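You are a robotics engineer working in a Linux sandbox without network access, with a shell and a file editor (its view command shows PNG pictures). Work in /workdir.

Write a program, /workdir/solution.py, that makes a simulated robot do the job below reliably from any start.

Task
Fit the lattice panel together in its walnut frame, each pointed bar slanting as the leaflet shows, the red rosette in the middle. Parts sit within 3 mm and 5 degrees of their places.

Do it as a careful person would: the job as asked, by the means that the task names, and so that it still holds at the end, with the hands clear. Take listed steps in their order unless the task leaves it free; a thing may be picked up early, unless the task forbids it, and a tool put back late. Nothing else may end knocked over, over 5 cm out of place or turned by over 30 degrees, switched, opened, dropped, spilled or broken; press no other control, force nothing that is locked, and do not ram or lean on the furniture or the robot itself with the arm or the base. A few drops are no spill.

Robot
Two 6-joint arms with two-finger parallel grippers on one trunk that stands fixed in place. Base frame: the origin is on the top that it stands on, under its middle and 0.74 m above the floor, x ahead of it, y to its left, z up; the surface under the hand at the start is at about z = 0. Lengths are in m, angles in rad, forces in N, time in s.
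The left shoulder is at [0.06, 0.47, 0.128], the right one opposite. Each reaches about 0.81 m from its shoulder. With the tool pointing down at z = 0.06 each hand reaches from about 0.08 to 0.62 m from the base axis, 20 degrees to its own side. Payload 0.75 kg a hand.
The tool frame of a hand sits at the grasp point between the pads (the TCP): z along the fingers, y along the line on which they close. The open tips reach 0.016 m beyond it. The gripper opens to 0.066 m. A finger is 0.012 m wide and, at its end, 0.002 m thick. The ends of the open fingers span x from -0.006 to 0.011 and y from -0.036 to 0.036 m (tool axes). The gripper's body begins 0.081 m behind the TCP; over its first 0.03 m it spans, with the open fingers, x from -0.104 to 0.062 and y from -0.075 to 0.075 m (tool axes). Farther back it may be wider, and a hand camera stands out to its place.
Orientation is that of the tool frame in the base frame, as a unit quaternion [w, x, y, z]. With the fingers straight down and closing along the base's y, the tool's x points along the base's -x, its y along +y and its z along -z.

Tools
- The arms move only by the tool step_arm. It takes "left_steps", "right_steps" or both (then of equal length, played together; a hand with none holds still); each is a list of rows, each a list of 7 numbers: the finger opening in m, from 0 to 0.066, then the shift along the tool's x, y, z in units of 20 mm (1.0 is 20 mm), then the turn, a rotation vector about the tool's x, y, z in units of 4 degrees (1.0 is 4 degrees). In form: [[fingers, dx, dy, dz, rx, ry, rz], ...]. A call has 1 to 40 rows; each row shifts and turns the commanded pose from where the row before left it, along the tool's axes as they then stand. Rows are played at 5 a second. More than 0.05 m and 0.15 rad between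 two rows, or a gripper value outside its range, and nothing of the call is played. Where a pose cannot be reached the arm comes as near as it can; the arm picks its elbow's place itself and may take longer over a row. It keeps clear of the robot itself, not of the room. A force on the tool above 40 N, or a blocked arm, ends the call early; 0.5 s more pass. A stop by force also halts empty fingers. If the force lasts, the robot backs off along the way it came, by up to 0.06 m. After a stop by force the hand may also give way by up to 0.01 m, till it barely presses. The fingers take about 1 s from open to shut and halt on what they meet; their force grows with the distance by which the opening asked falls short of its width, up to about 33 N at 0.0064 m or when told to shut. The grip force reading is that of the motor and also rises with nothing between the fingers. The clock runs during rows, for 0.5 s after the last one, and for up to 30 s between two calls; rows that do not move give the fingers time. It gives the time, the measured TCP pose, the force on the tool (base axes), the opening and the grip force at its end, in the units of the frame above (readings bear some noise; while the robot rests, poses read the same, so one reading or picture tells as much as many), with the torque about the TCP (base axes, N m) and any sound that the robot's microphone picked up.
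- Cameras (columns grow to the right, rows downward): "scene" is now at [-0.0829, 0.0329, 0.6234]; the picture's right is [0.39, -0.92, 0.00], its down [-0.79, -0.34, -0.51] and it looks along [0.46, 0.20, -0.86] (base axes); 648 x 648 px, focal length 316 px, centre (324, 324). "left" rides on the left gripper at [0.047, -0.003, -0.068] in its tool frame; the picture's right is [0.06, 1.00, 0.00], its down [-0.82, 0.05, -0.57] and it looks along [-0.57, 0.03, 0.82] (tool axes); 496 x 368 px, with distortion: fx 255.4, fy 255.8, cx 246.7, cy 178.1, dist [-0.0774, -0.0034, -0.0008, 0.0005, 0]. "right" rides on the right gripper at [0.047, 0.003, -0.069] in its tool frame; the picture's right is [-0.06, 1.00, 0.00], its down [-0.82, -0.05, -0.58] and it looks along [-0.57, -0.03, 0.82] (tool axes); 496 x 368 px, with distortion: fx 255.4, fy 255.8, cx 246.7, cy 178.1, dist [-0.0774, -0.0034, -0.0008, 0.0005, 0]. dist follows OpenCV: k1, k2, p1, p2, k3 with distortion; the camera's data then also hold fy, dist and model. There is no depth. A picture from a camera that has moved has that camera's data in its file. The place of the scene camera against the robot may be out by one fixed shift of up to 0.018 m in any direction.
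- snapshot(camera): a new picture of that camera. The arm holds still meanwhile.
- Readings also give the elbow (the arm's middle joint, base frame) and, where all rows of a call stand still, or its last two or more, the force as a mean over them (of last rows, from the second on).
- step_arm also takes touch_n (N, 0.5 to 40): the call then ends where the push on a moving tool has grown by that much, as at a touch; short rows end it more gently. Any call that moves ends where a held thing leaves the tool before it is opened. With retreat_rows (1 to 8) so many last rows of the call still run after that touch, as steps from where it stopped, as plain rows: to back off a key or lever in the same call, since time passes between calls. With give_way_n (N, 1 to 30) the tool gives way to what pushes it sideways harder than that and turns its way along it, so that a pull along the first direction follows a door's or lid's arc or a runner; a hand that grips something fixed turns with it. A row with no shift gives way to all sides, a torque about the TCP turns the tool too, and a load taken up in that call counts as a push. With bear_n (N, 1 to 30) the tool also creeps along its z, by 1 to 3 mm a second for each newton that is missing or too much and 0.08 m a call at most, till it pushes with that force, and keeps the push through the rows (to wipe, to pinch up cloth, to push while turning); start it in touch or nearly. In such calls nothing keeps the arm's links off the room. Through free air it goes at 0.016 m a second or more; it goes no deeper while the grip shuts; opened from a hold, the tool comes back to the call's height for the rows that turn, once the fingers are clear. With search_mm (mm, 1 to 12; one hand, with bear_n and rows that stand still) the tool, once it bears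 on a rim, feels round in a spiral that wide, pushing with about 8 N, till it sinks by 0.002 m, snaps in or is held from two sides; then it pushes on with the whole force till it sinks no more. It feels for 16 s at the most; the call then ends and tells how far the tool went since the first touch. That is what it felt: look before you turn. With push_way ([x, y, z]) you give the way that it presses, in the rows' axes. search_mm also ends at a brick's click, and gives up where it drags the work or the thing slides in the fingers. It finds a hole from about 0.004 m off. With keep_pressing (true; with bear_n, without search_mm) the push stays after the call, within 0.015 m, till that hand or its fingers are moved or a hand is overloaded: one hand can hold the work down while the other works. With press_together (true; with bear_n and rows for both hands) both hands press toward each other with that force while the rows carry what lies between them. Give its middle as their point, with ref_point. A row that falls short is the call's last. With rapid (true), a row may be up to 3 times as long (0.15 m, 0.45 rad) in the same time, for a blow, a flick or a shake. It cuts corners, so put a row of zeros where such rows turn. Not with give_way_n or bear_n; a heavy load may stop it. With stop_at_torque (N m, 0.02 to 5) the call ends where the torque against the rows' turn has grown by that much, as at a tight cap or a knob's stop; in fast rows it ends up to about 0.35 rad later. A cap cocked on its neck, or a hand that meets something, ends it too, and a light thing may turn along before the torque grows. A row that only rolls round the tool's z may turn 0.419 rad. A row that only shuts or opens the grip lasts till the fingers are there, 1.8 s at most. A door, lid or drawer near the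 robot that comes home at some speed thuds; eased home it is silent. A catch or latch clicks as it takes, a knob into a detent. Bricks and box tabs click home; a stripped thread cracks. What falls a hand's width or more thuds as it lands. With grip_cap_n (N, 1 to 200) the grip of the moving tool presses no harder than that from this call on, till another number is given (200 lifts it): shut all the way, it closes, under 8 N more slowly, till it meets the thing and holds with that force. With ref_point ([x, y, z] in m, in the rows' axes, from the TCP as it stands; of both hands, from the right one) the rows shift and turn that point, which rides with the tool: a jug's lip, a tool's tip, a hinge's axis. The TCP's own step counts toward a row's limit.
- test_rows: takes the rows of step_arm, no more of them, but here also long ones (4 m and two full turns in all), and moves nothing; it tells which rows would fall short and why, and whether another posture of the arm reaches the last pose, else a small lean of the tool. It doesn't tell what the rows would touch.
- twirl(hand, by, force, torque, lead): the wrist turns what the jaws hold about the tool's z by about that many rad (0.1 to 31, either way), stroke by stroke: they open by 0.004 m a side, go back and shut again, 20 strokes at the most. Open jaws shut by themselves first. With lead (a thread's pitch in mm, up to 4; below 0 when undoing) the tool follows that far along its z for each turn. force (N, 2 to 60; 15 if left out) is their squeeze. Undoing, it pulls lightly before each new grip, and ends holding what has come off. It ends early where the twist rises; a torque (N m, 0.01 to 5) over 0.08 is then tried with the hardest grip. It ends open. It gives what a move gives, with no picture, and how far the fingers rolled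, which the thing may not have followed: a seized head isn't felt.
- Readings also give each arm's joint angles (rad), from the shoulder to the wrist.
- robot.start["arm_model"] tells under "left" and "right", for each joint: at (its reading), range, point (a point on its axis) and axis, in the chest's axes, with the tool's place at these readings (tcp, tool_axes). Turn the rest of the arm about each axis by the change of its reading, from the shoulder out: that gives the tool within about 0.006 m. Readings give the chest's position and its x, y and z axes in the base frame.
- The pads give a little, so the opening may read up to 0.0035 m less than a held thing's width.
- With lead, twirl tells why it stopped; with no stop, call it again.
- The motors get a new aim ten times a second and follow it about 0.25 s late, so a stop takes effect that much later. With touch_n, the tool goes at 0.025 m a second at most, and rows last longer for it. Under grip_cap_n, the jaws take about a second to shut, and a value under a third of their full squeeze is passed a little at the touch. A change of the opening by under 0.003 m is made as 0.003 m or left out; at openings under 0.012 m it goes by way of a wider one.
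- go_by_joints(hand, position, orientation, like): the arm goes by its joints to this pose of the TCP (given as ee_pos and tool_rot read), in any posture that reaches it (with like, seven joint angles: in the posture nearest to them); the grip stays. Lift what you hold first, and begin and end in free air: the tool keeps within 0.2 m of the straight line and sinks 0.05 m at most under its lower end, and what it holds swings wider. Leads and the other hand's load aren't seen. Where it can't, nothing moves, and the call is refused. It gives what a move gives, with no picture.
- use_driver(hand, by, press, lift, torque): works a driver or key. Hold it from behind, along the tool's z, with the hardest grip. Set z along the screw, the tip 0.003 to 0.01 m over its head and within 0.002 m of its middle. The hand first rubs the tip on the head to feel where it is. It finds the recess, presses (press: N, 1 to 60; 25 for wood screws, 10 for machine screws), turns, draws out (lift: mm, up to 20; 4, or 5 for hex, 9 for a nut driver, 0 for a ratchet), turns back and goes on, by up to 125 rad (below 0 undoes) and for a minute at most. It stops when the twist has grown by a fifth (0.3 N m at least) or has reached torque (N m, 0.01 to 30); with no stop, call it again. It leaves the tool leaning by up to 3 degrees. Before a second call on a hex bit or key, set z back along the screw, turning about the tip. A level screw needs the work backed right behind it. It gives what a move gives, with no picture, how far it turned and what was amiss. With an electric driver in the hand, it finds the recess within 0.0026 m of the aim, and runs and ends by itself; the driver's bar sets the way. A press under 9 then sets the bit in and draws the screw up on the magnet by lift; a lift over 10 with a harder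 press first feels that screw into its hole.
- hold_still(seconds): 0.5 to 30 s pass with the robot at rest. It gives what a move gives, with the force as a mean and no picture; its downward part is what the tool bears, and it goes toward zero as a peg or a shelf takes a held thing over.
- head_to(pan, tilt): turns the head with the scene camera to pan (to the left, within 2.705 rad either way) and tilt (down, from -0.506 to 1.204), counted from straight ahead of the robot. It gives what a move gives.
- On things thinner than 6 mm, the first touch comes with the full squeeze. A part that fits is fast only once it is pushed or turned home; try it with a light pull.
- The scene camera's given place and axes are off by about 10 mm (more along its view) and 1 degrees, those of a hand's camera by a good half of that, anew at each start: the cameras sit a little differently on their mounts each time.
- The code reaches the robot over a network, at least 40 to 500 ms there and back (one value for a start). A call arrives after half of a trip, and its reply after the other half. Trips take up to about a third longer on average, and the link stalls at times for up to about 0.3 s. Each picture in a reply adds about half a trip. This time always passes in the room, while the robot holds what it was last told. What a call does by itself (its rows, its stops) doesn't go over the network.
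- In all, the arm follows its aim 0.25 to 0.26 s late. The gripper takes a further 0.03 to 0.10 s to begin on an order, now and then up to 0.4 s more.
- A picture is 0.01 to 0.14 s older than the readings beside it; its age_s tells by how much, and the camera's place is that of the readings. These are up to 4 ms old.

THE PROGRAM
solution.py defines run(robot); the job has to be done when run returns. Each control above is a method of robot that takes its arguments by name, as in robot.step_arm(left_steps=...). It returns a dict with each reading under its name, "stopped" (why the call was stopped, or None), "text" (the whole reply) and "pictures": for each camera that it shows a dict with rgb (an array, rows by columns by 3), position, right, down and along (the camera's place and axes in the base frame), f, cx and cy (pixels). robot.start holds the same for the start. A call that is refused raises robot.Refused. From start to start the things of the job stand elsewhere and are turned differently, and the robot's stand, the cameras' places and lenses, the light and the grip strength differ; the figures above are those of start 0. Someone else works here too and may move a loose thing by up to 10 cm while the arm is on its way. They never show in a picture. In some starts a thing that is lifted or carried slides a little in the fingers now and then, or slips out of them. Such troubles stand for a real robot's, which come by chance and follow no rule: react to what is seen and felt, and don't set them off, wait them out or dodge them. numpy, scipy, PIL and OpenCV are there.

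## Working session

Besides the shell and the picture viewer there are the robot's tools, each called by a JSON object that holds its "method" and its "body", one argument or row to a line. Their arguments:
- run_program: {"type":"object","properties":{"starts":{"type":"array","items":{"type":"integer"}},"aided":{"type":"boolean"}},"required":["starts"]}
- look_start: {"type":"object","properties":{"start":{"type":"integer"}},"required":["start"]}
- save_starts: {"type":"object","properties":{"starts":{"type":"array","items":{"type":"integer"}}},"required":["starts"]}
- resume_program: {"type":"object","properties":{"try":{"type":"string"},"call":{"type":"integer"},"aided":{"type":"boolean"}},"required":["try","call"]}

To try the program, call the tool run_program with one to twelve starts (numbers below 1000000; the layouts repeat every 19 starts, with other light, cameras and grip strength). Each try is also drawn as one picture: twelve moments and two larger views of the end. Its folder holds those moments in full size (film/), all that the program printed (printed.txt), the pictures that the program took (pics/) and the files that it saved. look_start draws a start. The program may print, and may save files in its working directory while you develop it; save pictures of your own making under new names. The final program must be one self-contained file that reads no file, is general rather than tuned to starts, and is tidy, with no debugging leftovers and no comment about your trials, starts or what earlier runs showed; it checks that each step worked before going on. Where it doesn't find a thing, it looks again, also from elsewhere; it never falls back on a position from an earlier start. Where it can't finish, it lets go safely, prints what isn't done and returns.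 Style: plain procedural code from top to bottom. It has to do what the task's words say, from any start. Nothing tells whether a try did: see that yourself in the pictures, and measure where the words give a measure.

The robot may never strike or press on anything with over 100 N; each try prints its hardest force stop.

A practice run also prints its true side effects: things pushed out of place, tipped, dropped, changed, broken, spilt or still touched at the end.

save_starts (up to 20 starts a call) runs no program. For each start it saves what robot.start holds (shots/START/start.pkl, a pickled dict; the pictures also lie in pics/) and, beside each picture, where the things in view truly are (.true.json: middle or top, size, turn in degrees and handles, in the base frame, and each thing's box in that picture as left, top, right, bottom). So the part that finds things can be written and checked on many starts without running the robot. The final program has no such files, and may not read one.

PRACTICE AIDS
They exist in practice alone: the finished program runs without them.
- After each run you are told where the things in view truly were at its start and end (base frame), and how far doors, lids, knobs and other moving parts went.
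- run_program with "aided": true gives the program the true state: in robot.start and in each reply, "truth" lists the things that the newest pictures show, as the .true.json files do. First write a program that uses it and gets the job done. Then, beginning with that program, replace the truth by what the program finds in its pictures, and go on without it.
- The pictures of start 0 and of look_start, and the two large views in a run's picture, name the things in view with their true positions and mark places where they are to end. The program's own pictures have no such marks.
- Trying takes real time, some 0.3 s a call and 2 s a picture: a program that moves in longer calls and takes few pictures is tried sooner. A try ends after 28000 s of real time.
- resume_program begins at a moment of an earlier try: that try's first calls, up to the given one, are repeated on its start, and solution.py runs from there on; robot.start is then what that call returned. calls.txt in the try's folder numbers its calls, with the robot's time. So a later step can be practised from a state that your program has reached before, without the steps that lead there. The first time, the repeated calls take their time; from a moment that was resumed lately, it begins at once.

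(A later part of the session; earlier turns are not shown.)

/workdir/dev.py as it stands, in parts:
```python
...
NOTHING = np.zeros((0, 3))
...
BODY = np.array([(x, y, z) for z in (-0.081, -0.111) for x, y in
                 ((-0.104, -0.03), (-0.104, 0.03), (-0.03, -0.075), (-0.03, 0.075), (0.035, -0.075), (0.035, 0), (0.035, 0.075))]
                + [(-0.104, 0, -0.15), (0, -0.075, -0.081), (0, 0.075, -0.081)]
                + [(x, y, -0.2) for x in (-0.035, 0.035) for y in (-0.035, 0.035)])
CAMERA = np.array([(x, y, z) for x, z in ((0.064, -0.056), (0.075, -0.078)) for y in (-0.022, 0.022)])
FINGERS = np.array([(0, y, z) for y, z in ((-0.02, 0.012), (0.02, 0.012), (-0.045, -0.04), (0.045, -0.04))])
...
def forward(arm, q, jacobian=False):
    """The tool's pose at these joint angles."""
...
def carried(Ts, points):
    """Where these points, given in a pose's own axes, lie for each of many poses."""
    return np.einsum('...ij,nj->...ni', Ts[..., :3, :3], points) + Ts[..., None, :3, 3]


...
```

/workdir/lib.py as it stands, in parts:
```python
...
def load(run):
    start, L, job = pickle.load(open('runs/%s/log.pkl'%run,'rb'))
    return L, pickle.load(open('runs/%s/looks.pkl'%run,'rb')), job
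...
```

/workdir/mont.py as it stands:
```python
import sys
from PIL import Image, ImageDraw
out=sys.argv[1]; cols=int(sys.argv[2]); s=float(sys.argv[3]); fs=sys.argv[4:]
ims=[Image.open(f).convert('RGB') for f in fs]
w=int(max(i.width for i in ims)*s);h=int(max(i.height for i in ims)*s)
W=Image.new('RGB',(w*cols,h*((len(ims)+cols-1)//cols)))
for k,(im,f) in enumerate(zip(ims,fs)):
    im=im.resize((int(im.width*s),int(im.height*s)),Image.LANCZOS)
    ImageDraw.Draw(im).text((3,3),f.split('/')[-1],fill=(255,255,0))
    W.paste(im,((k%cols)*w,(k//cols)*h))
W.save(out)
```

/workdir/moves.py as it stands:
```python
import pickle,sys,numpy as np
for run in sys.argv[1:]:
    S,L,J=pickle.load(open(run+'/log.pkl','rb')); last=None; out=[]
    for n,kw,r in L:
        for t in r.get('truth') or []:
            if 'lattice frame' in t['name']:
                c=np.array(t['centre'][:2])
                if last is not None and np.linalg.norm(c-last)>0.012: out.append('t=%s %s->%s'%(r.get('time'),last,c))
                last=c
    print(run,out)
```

```bash
cd /workdir; cat src/x_debug.py; python3 moves.py runs/024_start419 2>&1 | tail; grep -n "FRAME MOVED\|survey\|stock\|^ *[0-9.]* move\|LOST" runs/024_start419/notes.txt
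```

```text
import os, pickle, sys, time
np.set_printoptions(precision=1, suppress=True, linewidth=190)
START = int(os.getcwd().split('start')[-1]) if 'start' in os.getcwd() else 0
LOG = []
DBG = dict(truth=None, time=0, n=0, reply=None, follows=[], lines=[], seated=[], looks=[], drops=0)


def draw(view, *es, s=2):
    im = cv2.resize(view['rgb'].astype(np.uint8), None, fx=s, fy=s, interpolation=cv2.INTER_CUBIC)
    for e in [e for e in es if e is not None]:
        for uv, f, g, h in zip(e['uv'], e['found'], e['good'], e['hidden']):
            cv2.circle(im, tuple(int(round(v)) for v in (uv + 0.5) * s - 0.5), s // 2, (0, 255, 0) if g else (0, 0, 255) if h else (255, 0, 0) if f else (255, 0, 255), -1)
    return im


def note(*a):
    DBG['lines'].append(' '.join(str(x) for x in ("%4.0f" % DBG["time"], *a)))
    if 'start' in os.getcwd():
        open('notes.txt', 'a').write(DBG['lines'][-1] + '\n')
    else:
        print(DBG['lines'][-1])


def save(name, view, *es):
    DBG['n'] += 1
    cv2.imwrite('d%03d_%s.jpg' % (DBG['n'], name), draw(view, *es)[..., ::-1], [cv2.IMWRITE_JPEG_QUALITY, 80])


def guard(f, job):
    import traceback
    try:
        f(job)
    except Exception:
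        print('CRASH', traceback.format_exc())


def mm(d):
    return np.r_[np.asarray(d[:3]) * 1e3, np.degrees(d[3:])]


def truth(name):
    return [t for t in DBG['truth'] or [] if name in t['name']]


class Spy:
    def __init__(self, robot):
        self.robot, self.start, self.Refused = robot, robot.start, robot.Refused
        DBG['truth'] = robot.start.get('truth')

    def __getattr__(self, name):
        def call(**kw):
            r = getattr(self.robot, name)(**kw)
            if r.get('truth'):
                DBG['truth'] = r['truth']
            if 'time' in r:
                DBG['time'] = r['time']
            if name == 'step_arm':
                DBG['reply'] = r
                extra = [l for l in r['text'].split('\n') if not l.startswith(('time', 'left_', 'right_', 'chest', 'head', 'left joints', 'right joints', 'truth', 'stops so far'))]
                if r['stopped'] or extra:
                    note('STOP' if r['stopped'] else 'note', r['stopped'], [x[:200] for x in extra[:3]])
            LOG.append((name, kw, r))
            return r
        return call


def true_feet(job, arm, seat):
    fr = truth('lattice frame')
    ps = truth(dict(strip='maple', bar='oak bar', rosette='rosette')[SORT[arm['kind']]])
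    if not fr or not ps:
        return ''
    F = flat(*fr[0]['centre'][:2], 0, np.radians(fr[0]['yaw']))
    F = F @ quarter_turn(F, job['frame'])
    c = (tool(arm) @ arm['held'])[:3, 3]
    p = min(ps, key=lambda t: np.linalg.norm(t['centre'] - c))
    return 'true %s tilt %s' % (apply(inv(F @ seat), p['centre']) * 1e3, p['tilt'])


def true_part(family, T):
    ps = truth(dict(strip='maple', bar='oak bar', rosette='rosette')[family])
    if not ps:
        return ''
    p = min(ps, key=lambda t: np.linalg.norm(t['centre'] - T[:3, 3]))
    return 'true %s yaw %s tilt %s' % (np.array(p['centre']) * 1e3, p['yaw'], p['tilt'])


RNG = np.random.default_rng(START)


def sabotage(job, arm, place):
    if not 208 <= START < 300 or not holding(arm) or is_flat(arm) or DBG['drops'] >= 4 or RNG.random() > dict(strip=0.3, rosette=0.3, bar=0.25)[SORT[arm['kind']]]:
        return False
    DBG['drops'] += 1
    cost, seats = entering(job, arm, place, inv(arm['held'])[None])
    above = job['frame'] @ seats[cost.argmin()] @ inv(arm['held'])
    mode = RNG.random()
    for _ in range(30):
        T = between(tool(arm), above, RNG.uniform(0, 0.15) if mode < 0.35 else RNG.uniform(0.15, 1)) if mode < 0.75 else placed([*RNG.uniform(-0.03, 0.03, 2), 0]) @ above
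        T[2, 3] = RNG.uniform(0.065, 0.085)
        T = T @ twist([0, 0, 0, RNG.choice([0, 0.1, 0.35, -0.35]), 0, RNG.uniform(-0.4, 0.4)])
        if np.isfinite(strain(job, arm, T[None])[0]):
            travel(job, arm, T)
            break
    grip(job, arm, min(arm['width'] + 0.008, OPEN), 2)
    grip(job, arm, 0.0)
    note('DROP', arm['kind'], (tool(arm) @ arm['held'])[:3, 3] * 1e3, 'frame', job['frame'][:2, 3] * 1e3)
    return True


plain_look = look


def look(job, arm):
    import copy
    view = plain_look(job, arm)
    f = sys._getframe(1)
    DBG['looks'].append(dict(call=len(LOG) - 1, caller=f.f_code.co_name, T=view['T'], tool=tool(arm), time=DBG['time'], n=DBG['n'], seat=f.f_locals.get('seat'),
                             part=copy.deepcopy(f.f_locals.get('part')), arm={k: copy.deepcopy(x) for k, x in arm.items() if k != 'sightings'},
                             job=copy.deepcopy({k: job.get(k) for k in ('frame', 'seen', 'places', 'parts', 'home')})))
    return view


def dump(job):
    if os.environ.get('X') is None and 'start' in os.getcwd():
        job['robot'].head_to(pan=float(np.arctan2(job['frame'][1, 3], job['frame'][0, 3])), tilt=1.0)
        job['robot'].snapshot(camera='scene')
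    pickle.dump(DBG['looks'], open('looks.pkl', 'wb'))
    count = lambda w: sum(w in l for l in DBG['lines'])
    print({w: count(w) for w in ('RETRY', 'lead again', ' trail', ' ease', 'STOP', 'DROP', 'LOST', 'SET DOWN', 'HAND OVER', 'BLOCKED', 'UNSEATED', 'NOT SEEN', 'NO PANEL', 'NOT HELD', 'FRAME MOVED', 'REFUSED', 'search', ' back') if count(w)}, 'cpu %.0f' % time.process_time())
    pickle.dump((job['robot'].start, LOG, {k: v for k, v in job.items() if k != 'robot'}), open('log.pkl', 'wb'))
    pickle.dump(DBG['follows'], open('follows.pkl', 'wb'))
runs/024_start419 ['t=649.3 [0.311 0.175]->[0.209 0.207]', 't=654.2 [0.209 0.207]->[0.126 0.216]']
17:  88 stock ['strip', 'strip', 'strip', 'strip', 'bar', 'bar', 'bar', 'bar', 'bar', 'bar', 'bar', 'bar', 'rosette']
18:  88 move strip [347.5 312.5   9. ] -> [32.  0.] left pitch 0 cost 0.5 direct 0.5
39: 147 move strip [392.5 468.5   9. ] -> [-32.   0.] left pitch 0 cost 0.2 direct 0.2
42: 151 move strip [401.5 348.5   9. ] -> [-32.   0.] left pitch 0 cost 0.0 direct 0.0
67: 212 move upper [391.8 467.5   9.1] -> [ 0. 32.] left pitch 0 cost 0.0 direct 0.0
87: 262 move strip [272.5 399.5   9. ] -> [  0. -32.] left pitch -12 cost 1.2 direct 1.2
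111: 327 move rosette [410.5 528.5  13. ] -> [0. 0.] left pitch 0 cost 0.0 direct 0.0
134: 394 move bar [215.  12.   9.] -> [64.  0.] left pitch 0 cost 0.0 direct 0.0
154: 434 move bar [314. -15.   9.] -> [64. 64.] left pitch 12 cost 0.9 direct 0.9
176: 485 move bar [374. -27.   9.] -> [ 0. 64.] left pitch 23 cost 1.6 direct 1.6
196: 529 move bar [ 437. -177.    9.] -> [  0. -64.] right pitch 33 cost 4.5 direct 4.5
216: 580 move bar [ 284. -195.    9.] -> [ 64. -64.] right pitch 33 cost 4.8 direct 4.8
236: 624 move bar [512.  12.   9.] -> [-64.  64.] left pitch 33 cost 5.1 direct 5.1
242: 649 FRAME MOVED [-101.1   32.5    0.2   -0.     0.1    0.9]
245: 654 FRAME MOVED [-82.9   9.    0.   -0.    0.2   3.1]
249: 670 LOST 0.0658
250: 683 survey [126.3 216.3] ['bar', 'bar', 'bar']
256: 727 survey [126.3 216.3] ['bar', 'bar', 'bar']
262: 749 move rosette [134.7 215.   28. ] -> [0. 0.] left pitch -23 cost 13.9 direct 13.9
285: 817 move bar [158.   0.   9.] -> [-64.   0.] left pitch 33 cost 9.0 direct 9.0
307: 866 move bar [ 218. -264.    9.] -> [-64. -64.] right pitch 0 cost 10.6 direct inf
314: 906 move bar [180. -75.   9.] -> [-64. -64.] left pitch 33 cost 11.0 direct 11.0
334: 977 survey [130.3 208.3] ['bar']
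340:1022 survey [134.3 212.3] ['bar']
345:1112 survey [130.3 208.3] ['strip', 'bar']
351:1223 survey [134.3 212.3] ['strip', 'bar']
```

View /workdir/runs/024_start419/film.png

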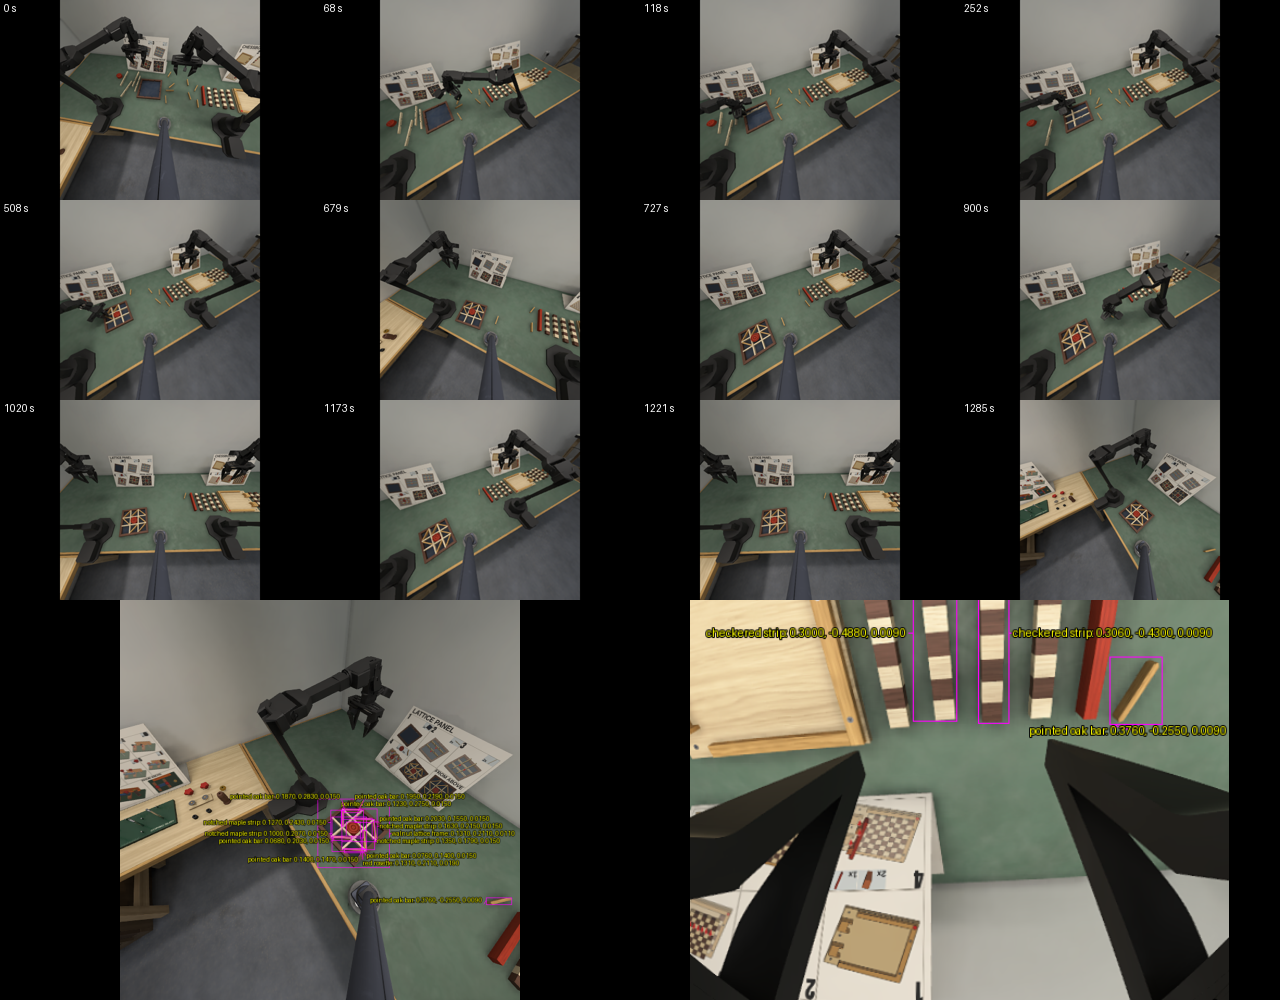

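```bash
cd /workdir; sed -n 234,264p runs/024_start419/notes.txt | cut -c1-260; grep -n "" runs/024_start419/calls.txt | awk -F'[ \t]+' '1' | grep -E "6[3-6][0-9]\.[0-9]" | cut -c1-200 | head -40; cat runs/024_start419/printed.txt
```

```text
 619   release [-0.3 -0.1]
 624   after ok 0.97/21/-0.7 drift [ 5.6 -0.9]
 624 move bar [512.  12.   9.] -> [-64.  64.] left pitch 33 cost 5.1 direct 5.1
 635 locate bar [ 2.  -1.7 -1.6  0.  -0.5 -1.1] support 0.92 met 30
 637 locate bar [ 0.1  0.   0.2 -0.  -0.7 -0.1] support 0.97 met 36
 640 at grasp [-0.8 -0.7 -0.3 -0.1 -0.3 -0.3] [-8.3, 9.2, 1.5]
 641 width 6.9
 642 held slid [ 2.   0.2 -0.8 -0.1  0.6 -0.2] 0.87 0.87 35 width 6.9
 649 FRAME MOVED [-101.1   32.5    0.2   -0.     0.1    0.9]
 649    feet [ 45.8 -99.2  43.6] [ 46.3 -99.4  52.3] slid [ 0.3 -0.   0.   0.   0.4  0. ] 0.81 0.81 32 frame [-99.9  35.9   0.2   0.9] 0.84 242** n 126 true [ 48.5 -98.6  48.7] tilt 6
 649   RETRY
 654 FRAME MOVED [-82.9   9.    0.   -0.    0.2   3.1]
 654    feet [ 43.1 -76.2  33.5] [ 50.2 -72.2  65.8] slid [ 0.4  0.   1.2 -0.  17.6  0. ] 0.52 0.83 32 frame [-82.4  13.   -0.3   3.1] 0.87 247** n 127 true [ 50.7 -75.2  48.7] tilt 25
 654   RETRY
 657 SET DOWN
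 670 LOST 0.0658
 683 survey [126.3 216.3] ['bar', 'bar', 'bar']
 701 inspect 0.73/40/-3.4 0.94/36/-1.4 0.87/15/-1.5 0.83/25/-1.6 - 0.94/13/-4.7 0.97/23/-2.2 . 0.97/20/-1.6 0.94/10/-2.5 - - -
 706 inspect 0.68/37/-1.4 0.80/37/-1.6 0.93/19/-3.6 0.87/22/-2.4 - 0.93/12/-5.5 0.96/20/-2.2 0.96/19/-1.2 0.92/24/-2.1 0.75/18/-1.2 - - -
 709 inspect 0.68/42/-1.4 0.74/33/-1.7 0.93/22/-4.2 0.85/22/-2.5 - . 0.96/12/-5.7 0.98/19/-1.3 0.93/25/-1.8 0.82/18/-1.4 - - -
 709 fallen bar [196.2 240.5  43.4] yaw -59 lean [-11.4   0.6] support 0.29 met 8 n 131 true [190. 222.  15.] yaw -39.0 tilt 0
 709 search 0 [('bar', 218, -263, 9), ('bar', 377, -254, 9), ('bar', 158, 0, 9)] [1, 1, 1, 1, 0, 1, 1, 1, 1, 1, 0, 0, 0]
 727 survey [126.3 216.3] ['bar', 'bar', 'bar']
 742 inspect 0.72/42/-3.4 0.79/42/-1.2 0.81/17/-1.6 0.70/29/-1.6 - 0.94/13/-4.9 0.97/23/-2.1 . 0.97/18/-2.3 0.92/10/-2.5 - - -
 746 inspect 0.62/38/-1.4 0.80/38/-1.5 0.83/20/-3.7 0.61/28/-2.4 0.41/41/3.1 0.91/11/-6.5 0.93/12/-4.9 0.97/19/-1.4 0.91/24/-1.8 0.77/18/-1.5 - - -
 749 inspect 0.65/44/-1.3 0.85/37/-1.5 0.82/23/-4.2 0.59/28/-2.5 - . 0.95/12/-5.7 0.98/19/-1.3 0.92/25/-1.8 0.81/18/-1.4 - - -
 749 fallen rosette [134.7 215.   28. ] yaw -1 lean [  2.5 -23.3] support 0.86 met 125 n 137 true [134. 217.  29.] yaw 75.0 tilt 25
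 749 search 0 [('rosette', 134, 215, 28)] [1, 1, 1, 1, 0, 1, 1, 1, 1, 1, 0, 0, 0]
 749 move rosette [134.7 215.   28. ] -> [0. 0.] left pitch -23 cost 13.9 direct 13.9
 759 locate rosette [ 0.3 -0.3  1.1 -0.1 -0.1 -0. ] support 0.96 met 68
 762 locate rosette [ 0.1  0.1 -0.4  0.  -0.2  0. ] support 0.96 met 76
348:348 630.6 s step_arm
349:349 635.2 s step_arm
350:350 635.5 s snapshot
351:351 637.0 s step_arm
352:352 637.3 s snapshot
353:353 639.5 s step_arm
354:354 640.8 s step_arm
355:355 642.4 s step_arm
356:356 642.7 s snapshot
357:357 644.2 s step_arm
358:358 649.3 s step_arm
359:359 649.6 s snapshot
360:360 652.0 s step_arm
361:361 654.2 s step_arm
362:362 654.6 s snapshot
363:363 657.1 s step_arm
364:364 657.3 s snapshot
365:365 662.0 s step_arm
366:366 663.4 s step_arm
367:367 665.4 s step_arm
368:368 667.6 s step_arm
369:369 669.2 s step_arm
Not done; still not in place: pointed bar.
{'RETRY': 2, ' trail': 13, ' ease': 1, 'LOST': 1, 'SET DOWN': 2, 'FRAME MOVED': 2, 'search': 6} cpu 329
```

```bash
cd /workdir; cd runs/024_start419; python3 ../../mont.py ../../v/m419.jpg 3 0.45 d12[2-9]*.jpg d130*.jpg; cd ../..; cat moves.py
```

```text
import pickle,sys,numpy as np
for run in sys.argv[1:]:
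    S,L,J=pickle.load(open(run+'/log.pkl','rb')); last=None; out=[]
    for n,kw,r in L:
        for t in r.get('truth') or []:
            if 'lattice frame' in t['name']:
                c=np.array(t['centre'][:2])
                if last is not None and np.linalg.norm(c-last)>0.012: out.append('t=%s %s->%s'%(r.get('time'),last,c))
                last=c
    print(run,out)
```

View /workdir/v/m419.jpg

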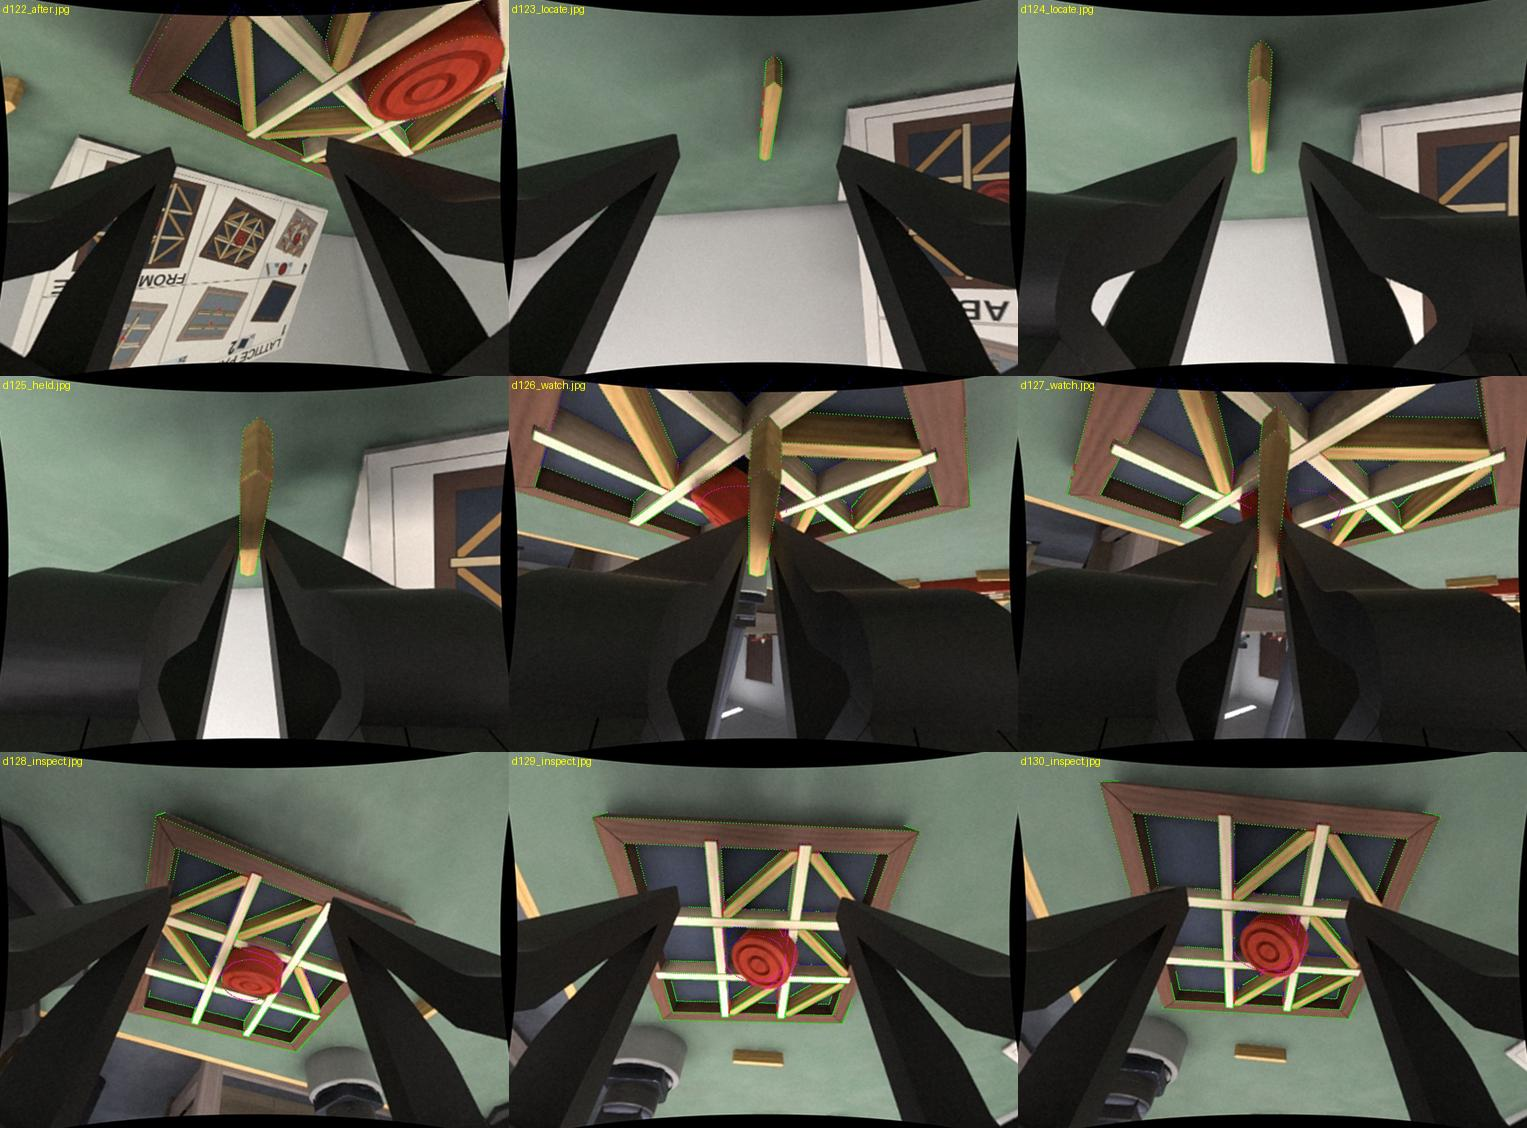

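```bash
cd /workdir; cat lib.py; cat > t55.py <<'E'
import pickle,numpy as np
np.set_printoptions(precision=3,suppress=True,linewidth=200)
S,L,J=pickle.load(open('runs/024_start419/log.pkl','rb'))
for i,(n,kw,r) in enumerate(L):
    if 640<r.get('time',0)<672:
        print(i,n,r.get('time'),r.get('left_ee_pos'),r.get('left_tool_rot'),r.get('left_wrist_force'),r.get('left_gripper_width'),len(kw.get('left_steps',[])), [(t['name'][:8],t['centre'],t['tilt']) for t in r.get('truth') or [] if 'frame' in t['name'] or 'rosette' in t['name']])
F=pickle.load(open('runs/024_start419/follows.pkl','rb'))
exec(open('dev.py').read().split('import os, pickle')[0])
arm=J['arms']['left']
for f in F:
    if 640<f['time']<672:
        print(f['time'],f['caller'])
        for q in f['path']:
            T=forward(arm,q); print('   ',T[:3,3], 'z axis',T[:3,2], 'body low %.3f'%carried(T[None],np.vstack([BODY,CAMERA]))[...,2].min())
E
python3 t55.py
```

```text
import pickle, time, sys, copy, glob
exec(open('dev.py').read())
keep_save=save
save=lambda *a,**k:None
def make_view(pic,mat=None): return classified(undistorted(pic),mat)
def load(run):
    start, L, job = pickle.load(open('runs/%s/log.pkl'%run,'rb'))
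    return L, pickle.load(open('runs/%s/looks.pkl'%run,'rb')), job
def view_of(L,d,mat=None):
    v = undistorted(L[d['call']][2]['pictures'][d['arm']['hand']]); v['T'] = d['T']; mask_fingers(v, d['tool'], d['arm']['width']); return classified(v,mat)
def first_mats(L,looks):
    out={}
    for d in looks:
        if d['arm']['hand'] not in out: out[d['arm']['hand']]=view_of(L,d)['mat']
    return out
def truth_at(L,k):
    out={}
    for name,kw,r in L[max(0,k-12):k+1]:
        if r.get('truth'): out=r['truth']
    return out
353 step_arm 640.8 [0.5101, 0.0106, 0.0234] [0.288, 0.159, 0.943, -0.043] [-2.3, 4.7, 2.0] 0.0069 1 [('walnut l', [0.311, 0.175, 0.011], 0), ('red rose', [0.311, 0.174, 0.019], 0)]
354 step_arm 642.4 [0.5096, 0.0116, 0.0526] [0.286, 0.156, 0.944, -0.045] [0.0, -0.7, -4.7] 0.0069 4 [('walnut l', [0.311, 0.175, 0.011], 0), ('red rose', [0.311, 0.174, 0.019], 0)]
356 step_arm 644.2 [0.5101, 0.0111, 0.0797] [0.286, 0.156, 0.944, -0.045] [-0.7, -0.1, -4.0] 0.0069 2 [('walnut l', [0.311, 0.175, 0.011], 0), ('red rose', [0.311, 0.174, 0.019], 0)]
357 step_arm 649.3 [0.2476, 0.2414, 0.0747] [0.129, 0.865, 0.385, -0.293] [3.3, -1.4, 5.0] 0.0069 21 [('walnut l', [0.209, 0.207, 0.011], 0), ('red rose', [0.206, 0.21, 0.034], 40)]
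359 step_arm 652.0 [0.2477, 0.2419, 0.0744] [0.129, 0.865, 0.387, -0.293] [-0.4, -0.2, 2.7] 0.0069 1 [('walnut l', [0.209, 0.207, 0.011], 0), ('red rose', [0.206, 0.21, 0.034], 41)]
360 step_arm 654.2 [0.1465, 0.2707, 0.0742] [0.128, 0.863, 0.386, -0.3] [3.7, 0.9, 6.9] 0.0069 7 [('walnut l', [0.126, 0.216, 0.011], 0), ('red rose', [0.117, 0.226, 0.045], 74)]
362 step_arm 657.1 [0.1461, 0.2716, 0.0797] [0.128, 0.869, 0.378, -0.292] [-0.7, 1.7, -4.4] 0.0069 2 [('walnut l', [0.126, 0.216, 0.011], 0), ('red rose', [0.134, 0.217, 0.029], 25)]
364 step_arm 662.0 [0.1562, 0.0045, 0.0507] [-0.018, 0.994, 0.006, -0.105] [0.5, -1.5, 2.5] 0.0069 12 [('walnut l', [0.126, 0.216, 0.011], 0), ('red rose', [0.134, 0.217, 0.029], 25)]
365 step_arm 663.4 [0.1564, 0.0018, 0.028] [-0.006, 0.994, 0.007, -0.111] [-0.4, -2.2, 1.9] 0.0069 3 [('walnut l', [0.126, 0.216, 0.011], 0), ('red rose', [0.134, 0.217, 0.029], 25)]
366 step_arm 665.4 [0.1559, 0.0021, 0.0206] [-0.008, 0.994, 0.007, -0.112] [1.1, 1.9, 7.6] 0.0069 6 [('walnut l', [0.126, 0.216, 0.011], 0), ('red rose', [0.134, 0.217, 0.029], 25)]
367 step_arm 667.6 [0.1562, 0.0021, 0.0206] [-0.008, 0.994, 0.006, -0.111] [-0.9, 2.1, 0.0] 0.02 2 [('walnut l', [0.126, 0.216, 0.011], 0), ('red rose', [0.134, 0.217, 0.029], 25)]
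368 step_arm 669.2 [0.1601, 0.0002, 0.0373] [-0.003, 0.994, 0.006, -0.108] [-1.1, 1.2, -3.5] 0.02 4 [('walnut l', [0.126, 0.216, 0.011], 0), ('red rose', [0.134, 0.217, 0.029], 25)]
369 step_arm 670.4 [0.1602, -0.0018, 0.0749] [0.002, 0.994, 0.006, -0.108] [-0.9, 0.7, -3.7] 0.0658 2 [('walnut l', [0.126, 0.216, 0.011], 0), ('red rose', [0.134, 0.217, 0.029], 25)]
642.4 ['glide', 'fetch', 'bring']
    [0.51  0.012 0.03 ] z axis [ 0.515 -0.179 -0.838] body low 0.042
    [0.51  0.012 0.037] z axis [ 0.514 -0.178 -0.839] body low 0.049
    [0.51  0.013 0.045] z axis [ 0.512 -0.176 -0.841] body low 0.057
    [0.509 0.013 0.052] z axis [ 0.51  -0.175 -0.842] body low 0.065
644.2 ['glide', 'swing', 'travel']
    [0.51  0.013 0.066] z axis [ 0.513 -0.181 -0.839] body low 0.078
    [0.51  0.013 0.08 ] z axis [ 0.513 -0.181 -0.839] body low 0.092
649.3 ['swing', 'travel', 'insert']
    [0.503 0.03  0.074] z axis [ 0.457 -0.166 -0.874] body low 0.091
    [0.495 0.047 0.069] z axis [ 0.4   -0.154 -0.904] body low 0.091
    [0.485 0.064 0.066] z axis [ 0.34  -0.145 -0.929] body low 0.093
    [0.473 0.081 0.062] z axis [ 0.279 -0.139 -0.95 ] body low 0.094
    [0.461 0.098 0.06 ] z axis [ 0.217 -0.137 -0.966] body low 0.097
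    [0.448 0.113 0.058] z axis [ 0.154 -0.139 -0.978] body low 0.099
    [0.433 0.128 0.057] z axis [ 0.092 -0.146 -0.985] body low 0.100
    [0.418 0.143 0.056] z axis [ 0.03  -0.156 -0.987] body low 0.101
    [0.402 0.156 0.056] z axis [-0.031 -0.171 -0.985] body low 0.100
    [0.385 0.169 0.057] z axis [-0.091 -0.189 -0.978] body low 0.098
    [0.368 0.181 0.058] z axis [-0.147 -0.212 -0.966] body low 0.095
    [0.351 0.191 0.06 ] z axis [-0.201 -0.238 -0.95 ] body low 0.093
    [0.334 0.201 0.062] z axis [-0.251 -0.269 -0.93 ] body low 0.090
    [0.316 0.21  0.065] z axis [-0.297 -0.302 -0.906] body low 0.087
    [0.298 0.219 0.068] z axis [-0.339 -0.339 -0.878] body low 0.085
    [0.281 0.226 0.072] z axis [-0.376 -0.378 -0.846] body low 0.083
    [0.264 0.232 0.076] z axis [-0.407 -0.42  -0.811] body low 0.083
    [0.247 0.238 0.08 ] z axis [-0.432 -0.464 -0.774] body low 0.083
    [0.247 0.238 0.077] z axis [-0.432 -0.464 -0.774] body low 0.079
    [0.247 0.238 0.075] z axis [-0.432 -0.464 -0.774] body low 0.078
    [0.247 0.238 0.074] z axis [-0.432 -0.464 -0.774] body low 0.077
652.0 ['glide', 'insert', 'bring']
    [0.251 0.239 0.078] z axis [-0.403 -0.476 -0.781] body low 0.081
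654.2 ['swing', 'travel', 'insert']
    [0.223 0.244 0.081] z axis [-0.409 -0.474 -0.779] body low 0.084
    [0.197 0.251 0.083] z axis [-0.414 -0.472 -0.778] body low 0.086
    [0.171 0.259 0.082] z axis [-0.419 -0.469 -0.777] body low 0.086
    [0.145 0.269 0.08 ] z axis [-0.423 -0.467 -0.776] body low 0.083
    [0.145 0.269 0.077] z axis [-0.423 -0.467 -0.776] body low 0.080
    [0.145 0.269 0.075] z axis [-0.423 -0.467 -0.776] body low 0.078
    [0.145 0.269 0.075] z axis [-0.423 -0.467 -0.776] body low 0.078
657.1 ['glide', 'insert', 'bring']
    [0.149 0.267 0.081] z axis [-0.415 -0.476 -0.775] body low 0.083
    [0.149 0.267 0.084] z axis [-0.415 -0.476 -0.775] body low 0.087
662.0 ['swing', 'travel', 'set_down']
    [0.164 0.246 0.091] z axis [-0.431 -0.406 -0.806] body low 0.098
    [0.176 0.221 0.097] z axis [-0.444 -0.341 -0.829] body low 0.107
    [0.186 0.193 0.1  ] z axis [-0.445 -0.277 -0.852] body low 0.114
    [0.191 0.162 0.101] z axis [-0.435 -0.215 -0.875] body low 0.119
    [0.193 0.13  0.1  ] z axis [-0.414 -0.157 -0.897] body low 0.122
    [0.19  0.097 0.098] z axis [-0.383 -0.106 -0.918] body low 0.123
    [0.182 0.064 0.093] z axis [-0.343 -0.062 -0.937] body low 0.123
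    [0.17  0.031 0.087] z axis [-0.297 -0.027 -0.954] body low 0.122
    [ 0.153 -0.     0.08 ] z axis [-0.245 -0.001 -0.969] body low 0.119
    [ 0.153 -0.     0.067] z axis [-0.245 -0.001 -0.969] body low 0.105
    [ 0.153 -0.     0.061] z axis [-0.245 -0.001 -0.969] body low 0.099
    [ 0.153 -0.     0.058] z axis [-0.245 -0.001 -0.969] body low 0.096
663.4 ['glide', 'set_down', 'bring']
    [0.154 0.002 0.045] z axis [-0.237  0.016 -0.971] body low 0.083
    [0.154 0.001 0.037] z axis [-0.241  0.008 -0.97 ] body low 0.075
    [ 0.153 -0.     0.029] z axis [-0.245 -0.001 -0.969] body low 0.067
665.4 ['glide', 'set_down', 'bring']
    [ 0.155 -0.     0.028] z axis [-0.243 -0.002 -0.97 ] body low 0.067
    [ 0.155 -0.     0.026] z axis [-0.244 -0.001 -0.97 ] body low 0.065
    [ 0.154 -0.     0.025] z axis [-0.244 -0.001 -0.97 ] body low 0.064
    [ 0.154 -0.     0.023] z axis [-0.244 -0.001 -0.97 ] body low 0.062
    [ 0.154 -0.     0.022] z axis [-0.245 -0.001 -0.97 ] body low 0.060
    [ 0.153 -0.     0.02 ] z axis [-0.245 -0.001 -0.969] body low 0.058
669.2 ['glide', 'let_go', 'set_down']
    [0.156 0.    0.026] z axis [-0.245  0.002 -0.97 ] body low 0.065
    [0.157 0.    0.03 ] z axis [-0.245  0.002 -0.97 ] body low 0.068
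    [0.158 0.    0.033] z axis [-0.245  0.002 -0.97 ] body low 0.072
    [0.159 0.    0.037] z axis [-0.245  0.002 -0.97 ] body low 0.075
670.4 ['glide', 'let_go', 'set_down']
    [ 0.159 -0.002  0.057] z axis [-0.239 -0.007 -0.971] body low 0.096
    [ 0.159 -0.002  0.074] z axis [-0.239 -0.007 -0.971] body low 0.113
```

```bash
cd /workdir; cat > t56.py <<'E'
import pickle,numpy as np,glob,sys
exec(open('dev.py').read())
out=[]
for run in sorted(glob.glob(sys.argv[1])):
    try:
        F=pickle.load(open(run+'/follows.pkl','rb')); looks=pickle.load(open(run+'/looks.pkl','rb'))
    except Exception as e: continue
    for f in F:
        if f['caller'][0]!='swing': continue
        before=[d for d in looks if d['arm']['hand']==f['hand'] and d['time']<f['time']]
        if not before: continue
        arm=before[-1]['arm']
        loaded=f['caller'][2] in('insert','set_down','hand_over') and len(arm['load'])
        P=np.vstack([BODY,FINGERS,CAMERA,arm['load'] if loaded else NOTHING])
        Ts=np.array([forward(arm,q) for q in f['path']])
        low=carried(Ts,P)[...,2].min(-1)
        far=np.linalg.norm(Ts[:,:2,3]-Ts[-1,:2,3],axis=1)>0.01
        if far.any(): out.append((low[far].min(),run,f['time'],f['caller'][2],arm.get('kind') if loaded else None))
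out.sort(key=lambda o:o[0])
print(len(out),np.percentile([o[0]*1e3 for o in out],[0,1,5,10,50]))
for o in out[:25]: print('%.3f'%o[0],*o[1:])
E
python3 t56.py 'runs/02[234]_*'; cat ksim.py
```

```text
2236 [23.9 43.3 55.2 58.8 78.9]
0.024 runs/024_start406 591.6 insert bar
0.026 runs/024_start419 649.3 insert bar
0.028 runs/023_start407 1300.1 insert upper
0.029 runs/023_start410 552.4 insert bar
0.036 runs/024_start414 385.9 insert bar
0.037 runs/024_start420 846.1 insert bar
0.038 runs/023_start407 936.9 insert bar
0.038 runs/024_start414 466.9 insert bar
0.038 runs/023_start407 748.9 insert bar
0.038 runs/024_start407 823.0 insert bar
0.038 runs/023_start404 672.6 insert bar
0.038 runs/024_start417 715.7 insert bar
0.039 runs/024_start414 525.8 insert bar
0.039 runs/024_start407 656.7 insert bar
0.040 runs/024_start419 502.4 insert bar
0.040 runs/023_start337 583.4 insert bar
0.041 runs/024_start421 701.0 insert bar
0.041 runs/024_start417 653.6 insert bar
0.041 runs/022_start400 659.4 insert None
0.042 runs/023_start322 530.0 insert bar
0.042 runs/023_start408 674.2 insert bar
0.043 runs/024_start415 545.7 insert bar
0.043 runs/023_start411 598.2 approach None
0.043 runs/024_start422 742.8 insert bar
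0.044 runs/023_start412 669.7 insert bar
# kinematic dry run of the planner on the true layouts, with random calibration errors and random displacements
import json, collections
exec(open('lib.py').read())
EV=collections.Counter(); LINES=[]
def note(*a):
    LINES.append(' '.join(map(str,a)))
    if a[0] in ('SET DOWN','LOST','HAND OVER','BLOCKED'): EV[a[0]]+=1
sabotage=lambda *a:False
DBG.update(reply={'left_wrist_force':0,'right_wrist_force':0},held=(None,''),panel=(None,''))
def follow(job,arm,path,opening=None):
    arm['opening']=arm['opening'] if opening is None else opening; arm['parked']=False
    P=np.array(path)-arm['errors'][:6]
    room=np.minimum(P-arm['limits'][:,0],arm['limits'][:,1]-P)
    who='<'.join(sys._getframe(i).f_code.co_name for i in (1,2,3))
    if room.min()<0: EV['limit j%d %s'%(room.min(0).argmin(),who)]+=1
    Ts=np.array([forward(arm,q) for q in path]); c=clearance(job,Ts,arm['load']).min()
    if c<0: EV['clear %s'%who]+=1; LINES.append('CLEAR %.3f %s'%(c,who))
    EV['rows']+=len(path)
    if who.startswith('swing') and len(arm['load']) and carried(Ts,arm['load'])[...,2].min()<0.03: EV['LOW %s %.0f'%(arm['kind'],1e3*carried(Ts,arm['load'])[...,2].min())]+=1
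    arm['read']=P[-1]; return True
def wrap(name):
    f=globals()[name]
    def g(*a,**k):
        r=f(*a,**k)
        if not r: EV['fail %s<%s'%(name,sys._getframe(1).f_code.co_name)]+=1; LINES.append('FAIL %s<%s'%(name,sys._getframe(1).f_code.co_name))
        return r
    globals()[name]=g
wrap('travel'); wrap('glide'); wrap('park')
def grip(job,arm,opening,rows=1):
    arm['opening']=opening; arm['width']=opening or dict(strip=.007,bar=.007,rosette=.053)[SORT[CUR['kind']]]
look=lambda job,arm:{}
CUR={}; KINDS={}
def locate(job,arm,part,half,enough):
    if part['kind']=='strip': part['kind']=part['true']
    CUR['kind']=part['kind']; return True
def see_held(arm,view,sigma,others=()):
    return True
watch=lambda job,arm,seat:feet(job,arm,seat)
see_panel=lambda *a:[1]
seated=lambda *a:1
def inspect(job):
    arm = min(job['arms'].values(), key=lambda arm: abs(arm['points'][1, 1] - job['frame'][1, 3]))
    for bearing in (-1.4, 0, 1.4): travel(job, arm, viewpoint(job, arm, bearing, 0.11, 0.12, 0), OPEN)
def search(job,family,effort): EV['search']+=1
def sim(start,seed,shake):
    EV.clear(); LINES.clear(); rng=np.random.default_rng(seed)
    S=pickle.load(open('shots/%d/start.pkl'%start,'rb'))
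    things=[]
    for c in ('scene','left','right'):
        for t in json.load(open('shots/%d/pics/000_%s.true.json'%(start,c)))['things']:
            if not any(t['centre']==u['centre'] for u in things): things.append(t)
    view=make_view(S['pictures']['scene'])
    job=dict(arms={h:make_arm(S,h) for h in ('left','right')},easels=find_easels([view]),places=[],parts=[])
    for arm in job['arms'].values(): park(job,arm)
    for arm in job['arms'].values(): arm['errors']=rng.normal(size=12)*ARM_SIGMA
    fr=[t for t in things if 'lattice frame' in t['name']][0]
    job['frame']=flat(*fr['centre'][:2],0,wrapped(np.radians(fr['yaw']),np.pi/2))
    for t in things:
        kind={'notched maple strip':'strip','pointed oak bar':'bar','red rosette':'rosette'}.get(t['name'])
        if kind: job['parts'].append(dict(kind=kind,true='lower' if t['tilt']==0 else 'upper',T=flat(*t['centre'],np.radians(t['yaw'])),tried=[]))
    if len(job['parts'])!=13: return print(start,'only',len(job['parts']))
    grid=table_grid(*TABLE,CELL); free=np.ones(grid.shape[:2],bool)
    for t in things:
        if not any(w in t['name'] for w in ('lattice frame','notched maple strip','pointed oak bar','red rosette','mat')):
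            free&=~(np.abs(apply(inv(flat(*t['centre'][:2],0,np.radians(t['yaw']))),grid)[...,:2])<np.array(t['size'][:2])/2).all(-1)
    job['clutter']=distance_map(free)
    moved=''
    for _ in range(shake):
        for _ in range(100):
            a=rng.uniform(0,7); D=placed([*(rng.uniform(0.04,0.1)*np.array([np.cos(a),np.sin(a)])),0]); spin=flat(0,0,0,rng.normal()*0.2)
            if rng.random()<0.4:
                T=D@job['frame']@spin; P=apply(T,SHAPES['frame']['points'])
                ok=min(footprint_distance(p['kind'],p['T'],P).min() for p in job['parts'])>0.005 and easel_distance(job['easels'],P).min()>0.01 and on_map(job['clutter'],P).min()>0.005 and np.hypot(*P.T[:2]).min()>0.08
                if ok: job['frame']=T; moved+='F'; break
            else:
                p=job['parts'][rng.integers(13)]; T=D@p['T']@spin; P=apply(T,SHAPES[p['kind']]['points'])
                ok=free_room(job,P,p).min()>0.005 and easel_distance(job['easels'],P).min()>0.01 and on_map(job['clutter'],P).min()>0.005 and np.hypot(*P.T[:2]).min()>0.06 and min(np.linalg.norm(P[:,:2]-a['points'][1,:2],axis=1).min() for a in job['arms'].values())>0.08 and P[:,0].min()>0.03
                if ok: p['T']=T; moved+='p'; break
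    job['seen']=job['frame']; job['home']=job['frame'][:2,3]
    job['places']=list_places(np.array([[1,1,-1],[-1,0,-1],[-1,1,1]]) if seed%2==0 else rng.choice([-1,1],(3,3)))
    assemble(job)
    ok=all(p['done'] for p in job['places'])
    print(start,seed,moved,'OK' if ok else 'FAILED %s frame %s left %s'%([(p['kind'],*(p['T'][:2,3]*1e3).round()) for p in job['places'] if not p['done']],job['frame'][:2,3]*1e3,[(p['kind'],*(p['T'][:2,3]*1e3).round().tolist(),round(np.degrees(yaw_of(p['T'])))) for p in job['parts']]),dict(EV),flush=True)
    return job
if __name__=='__main__':
    lo,hi,shake=map(int,sys.argv[1:4])
    for s in range(lo,hi): sim(s,s+1000*shake,shake)
```

```bash
cd /workdir; for s in 406 421; do echo == $s; grep -n -B14 -A8 "LOST" runs/024_start$s/notes.txt | cut -c1-230; done
```

```text
== 406
237- 563    feet [0.  0.  2.4] [ 0.  -0.6  2.8] slid [ 0.1  0.  -0.  -0.   0.   0.1] 0.84 0.84 23 frame [ 0.3 -0.   0.2  0. ] 0.75 96 n 127 true [ 1.  -0.4  2.7] tilt 1
238- 565    feet [-0.9  0.1 -0.7] [-0.9  0.4 -0. ] slid [ 0.1 -0.  -0.  -0.   0.1  0.1] 0.86 0.86 23 frame [-0.2  0.1 -0.3  0. ] 0.75 92 n 128 true [ 0.2  0.2 -0.3] tilt 1
239- 565   release [-0.7 -0. ]
240- 570   after ok 0.95/20/-1.5 drift [-1.1  5.2]
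241- 570 move bar [ 422. -360.    9.] -> [-64.   0.] right pitch 33 cost 5.4 direct 5.4
242- 577 locate bar [ 0.3  0.1 -2.   0.2 -0.4  2.5] support 0.94 met 38
243- 579 locate bar [-0.8  0.4  1.2  0.3  0.4 -0.4] support 0.93 met 36
244- 581 at grasp [-0.3 -0.  -0.2 -0.  -0.1 -0.2] [-4.3, -1.6, 1.9]
245- 582 width 7.0
246- 584 held slid [ 1.4 -0.6  1.9  0.  -0.4  0.1] 0.76 0.85 34 width 7.0
247- 592 NO PANEL 0.14 27*
248- 592 NOT SEEN slid [-1.  -0.2 -3.9  0.   0.3 -0.1] 0.48 0.95 38
249- 604 survey [342.3 116.3] ['bar', 'bar']
250- 604 SET DOWN
251: 627 LOST 0.066
252- 639 survey [342.3 116.3] ['bar', 'bar', 'bar']
253- 656 inspect 0.94/44/-1.5 0.93/30/-1.6 0.95/29/-3.6 0.92/22/-2.0 0.91/35/-2.1 0.97/25/-0.8 - 0.93/16/-1.1 0.97/13/-0.6 0.92/15/-1.9 . - 0.97/16/-1.4
254- 661 inspect 0.94/33/-1.6 0.95/42/-3.1 0.94/32/-1.6 0.91/23/-1.8 0.92/35/-2.0 0.88/14/-1.8 - 0.98/16/-1.0 0.96/19/-1.2 0.97/18/-1.0 - - .
255- 665 inspect 0.94/29/-1.8 0.97/43/-1.7 0.94/25/-1.8 0.94/31/-1.5 0.92/35/-1.7 0.98/15/-1.4 - 0.92/8/-0.7 0.96/7/-3.3 0.96/19/-0.7 . - 0.95/23/-2.0
256- 665 fallen flat_bar [447.9  74.1  13.9] yaw -62 lean [-24.3  22.1] support 0.69 met 13 n 138 true [403.  43.  15.] yaw -141.0 tilt 0
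257- 665 search 0 [('bar', 209, -23, 9), ('bar', 380, -278, 9), ('bar', 278, -152, 9)] [1, 1, 1, 1, 1, 1, 0, 1, 1, 1, 0, 0, 1]
258- 665 move bar [209. -24.   9.] -> [64.  0.] left pitch 0 cost 0.0 direct 0.0
259- 677 locate bar [-1.4  0.6  0.3  0.4 -0.1 -0.3] support 0.99 met 32
== 421
271- 599   down
272- 601    feet [-0.6  0.5  5. ] [-0.6  0.3  5.6] slid [ 0.1 -0.   0.1 -0.  -0.  -0. ] 0.81 0.81 25 frame [ 0.1  1.4 -0.1 -0.1] 0.86 163 n 149 true [-1.3  0.9  5.7] tilt 0
273- 603    feet [-0.7  0.7  3.5] [-0.6  0.3  4.5] slid [ 0.1 -0.   0.1 -0.  -0.  -0. ] 0.83 0.83 25 frame [ 0.5  1.7 -1.2 -0.1] 0.86 159 n 150 true [-0.5  0.2  1.7] tilt 1
274- 605    feet [-0.6  0.2 -0.3] [-0.6  0.3 -0.1] slid [ 0.   0.   0.   0.  -0.2 -0. ] 0.87 0.87 22 frame [0.4 0.6 1.6 0. ] 0.83 152 n 151 true [-0.5  0.2 -0.3] tilt 1
275- 605   release [-0.3 -0.1]
276- 610   after ok 0.97/23/-0.7 drift [6.3 2.3]
277- 610 move bar [  50. -231.    9.] -> [64.  0.] right pitch 23 cost 9.8 direct 9.8
278- 614 locate bar [-0.8  0.3 -2.1 -0.   0.5  0.1] support 0.94 met 36
279- 616 locate bar [-0.1  0.5  0.4  0.4  0.2 -0.2] support 0.98 met 42
280- 617 locate bar [ 0.1 -0.7 -0.1  0.3  0.1  0.2] support 0.98 met 42
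281- 619 at grasp [-0.1  0.4  0.4  0.2 -0.1  0.3] [0.6, 0.8, 3.0]
282- 621 width 7.1
283- 622 held slid [-1.  -0.   1.   0.5 -0.1 -0.3] 0.84 0.84 34 width 7.1
284- 622 SET DOWN
285: 634 LOST 0.066
286- 646 survey [354.3   0.3] ['bar', 'bar']
287- 663 inspect 0.93/43/-1.3 0.91/32/-1.3 0.95/26/-2.9 0.89/22/-1.4 0.91/36/-2.4 - - 0.89/18/-1.8 0.96/15/-0.4 0.84/14/-2.0 . 0.95/19/-1.0 0.93/17/-1.3
288- 667 inspect 0.92/34/-1.2 0.94/43/-1.2 0.92/29/-1.5 0.88/24/-1.5 0.93/37/-2.1 . - 0.95/13/-1.6 0.97/21/-1.8 0.95/17/-1.3 0.97/24/-1.9 0.91/22/-0.3 0.89/16/-1.5
289- 671 inspect 0.88/37/-1.4 0.96/42/-2.5 0.88/25/-1.6 0.82/19/-1.4 0.79/36/-1.7 - - 0.98/13/-1.7 0.93/17/-1.1 0.95/21/-0.9 . 0.93/23/-1.9 0.96/20/-3.7
290- 671 fallen bar [256.3  78.5  39.8] yaw -94 lean [-1.9 -2.3] support 0.40 met 10 n 160 true [293.  68.  15.] yaw -139.0 tilt 0
291- 671 search 0 [('bar', 131, 0, 9), ('bar', 206, -413, 9)] [1, 1, 1, 1, 1, 0, 0, 1, 1, 1, 1, 1, 1]
292- 671 move bar [131.   0.   9.] -> [64. 64.] left pitch 23 cost 2.0 direct 2.0
293- 688 locate bar [-0.2 -1.6 -0.8 -0.2  0.4  0.3] support 0.98 met 33
```

```bash
cd /workdir; python3 moves.py runs/02[1234]_*  2>&1 | grep -v "\[\]"
```

```text
Traceback (most recent call last):
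  File "/workdir/moves.py", line 3, in <module>
FileNotFoundError: [Errno 2] No such file or directory: 'runs/021_start209/log.pkl'
```

```bash
cd /workdir; python3 moves.py $(ls -d runs/02[234]_* | while read d; do [ -f $d/log.pkl ] && echo $d; done)  2>&1 | grep -v "\[\]"
```

```text
runs/022_start210 ['t=25.3 [0.305 0.176]->[0.228 0.178]']
runs/023_start322 ['t=24.9 [0.346 0.007]->[0.369 0.064]']
runs/023_start407 ['t=1300.1 [0.345 0.06 ]->[0.355 0.149]', 't=1306.4 [0.355 0.149]->[0.371 0.17 ]']
runs/023_start409 ['t=33.8 [0.374 0.041]->[0.315 0.05 ]']
runs/024_start406 ['t=591.6 [0.357 0.076]->[0.346 0.114]']
runs/024_start419 ['t=649.3 [0.311 0.175]->[0.209 0.207]', 't=654.2 [0.209 0.207]->[0.126 0.216]']
```

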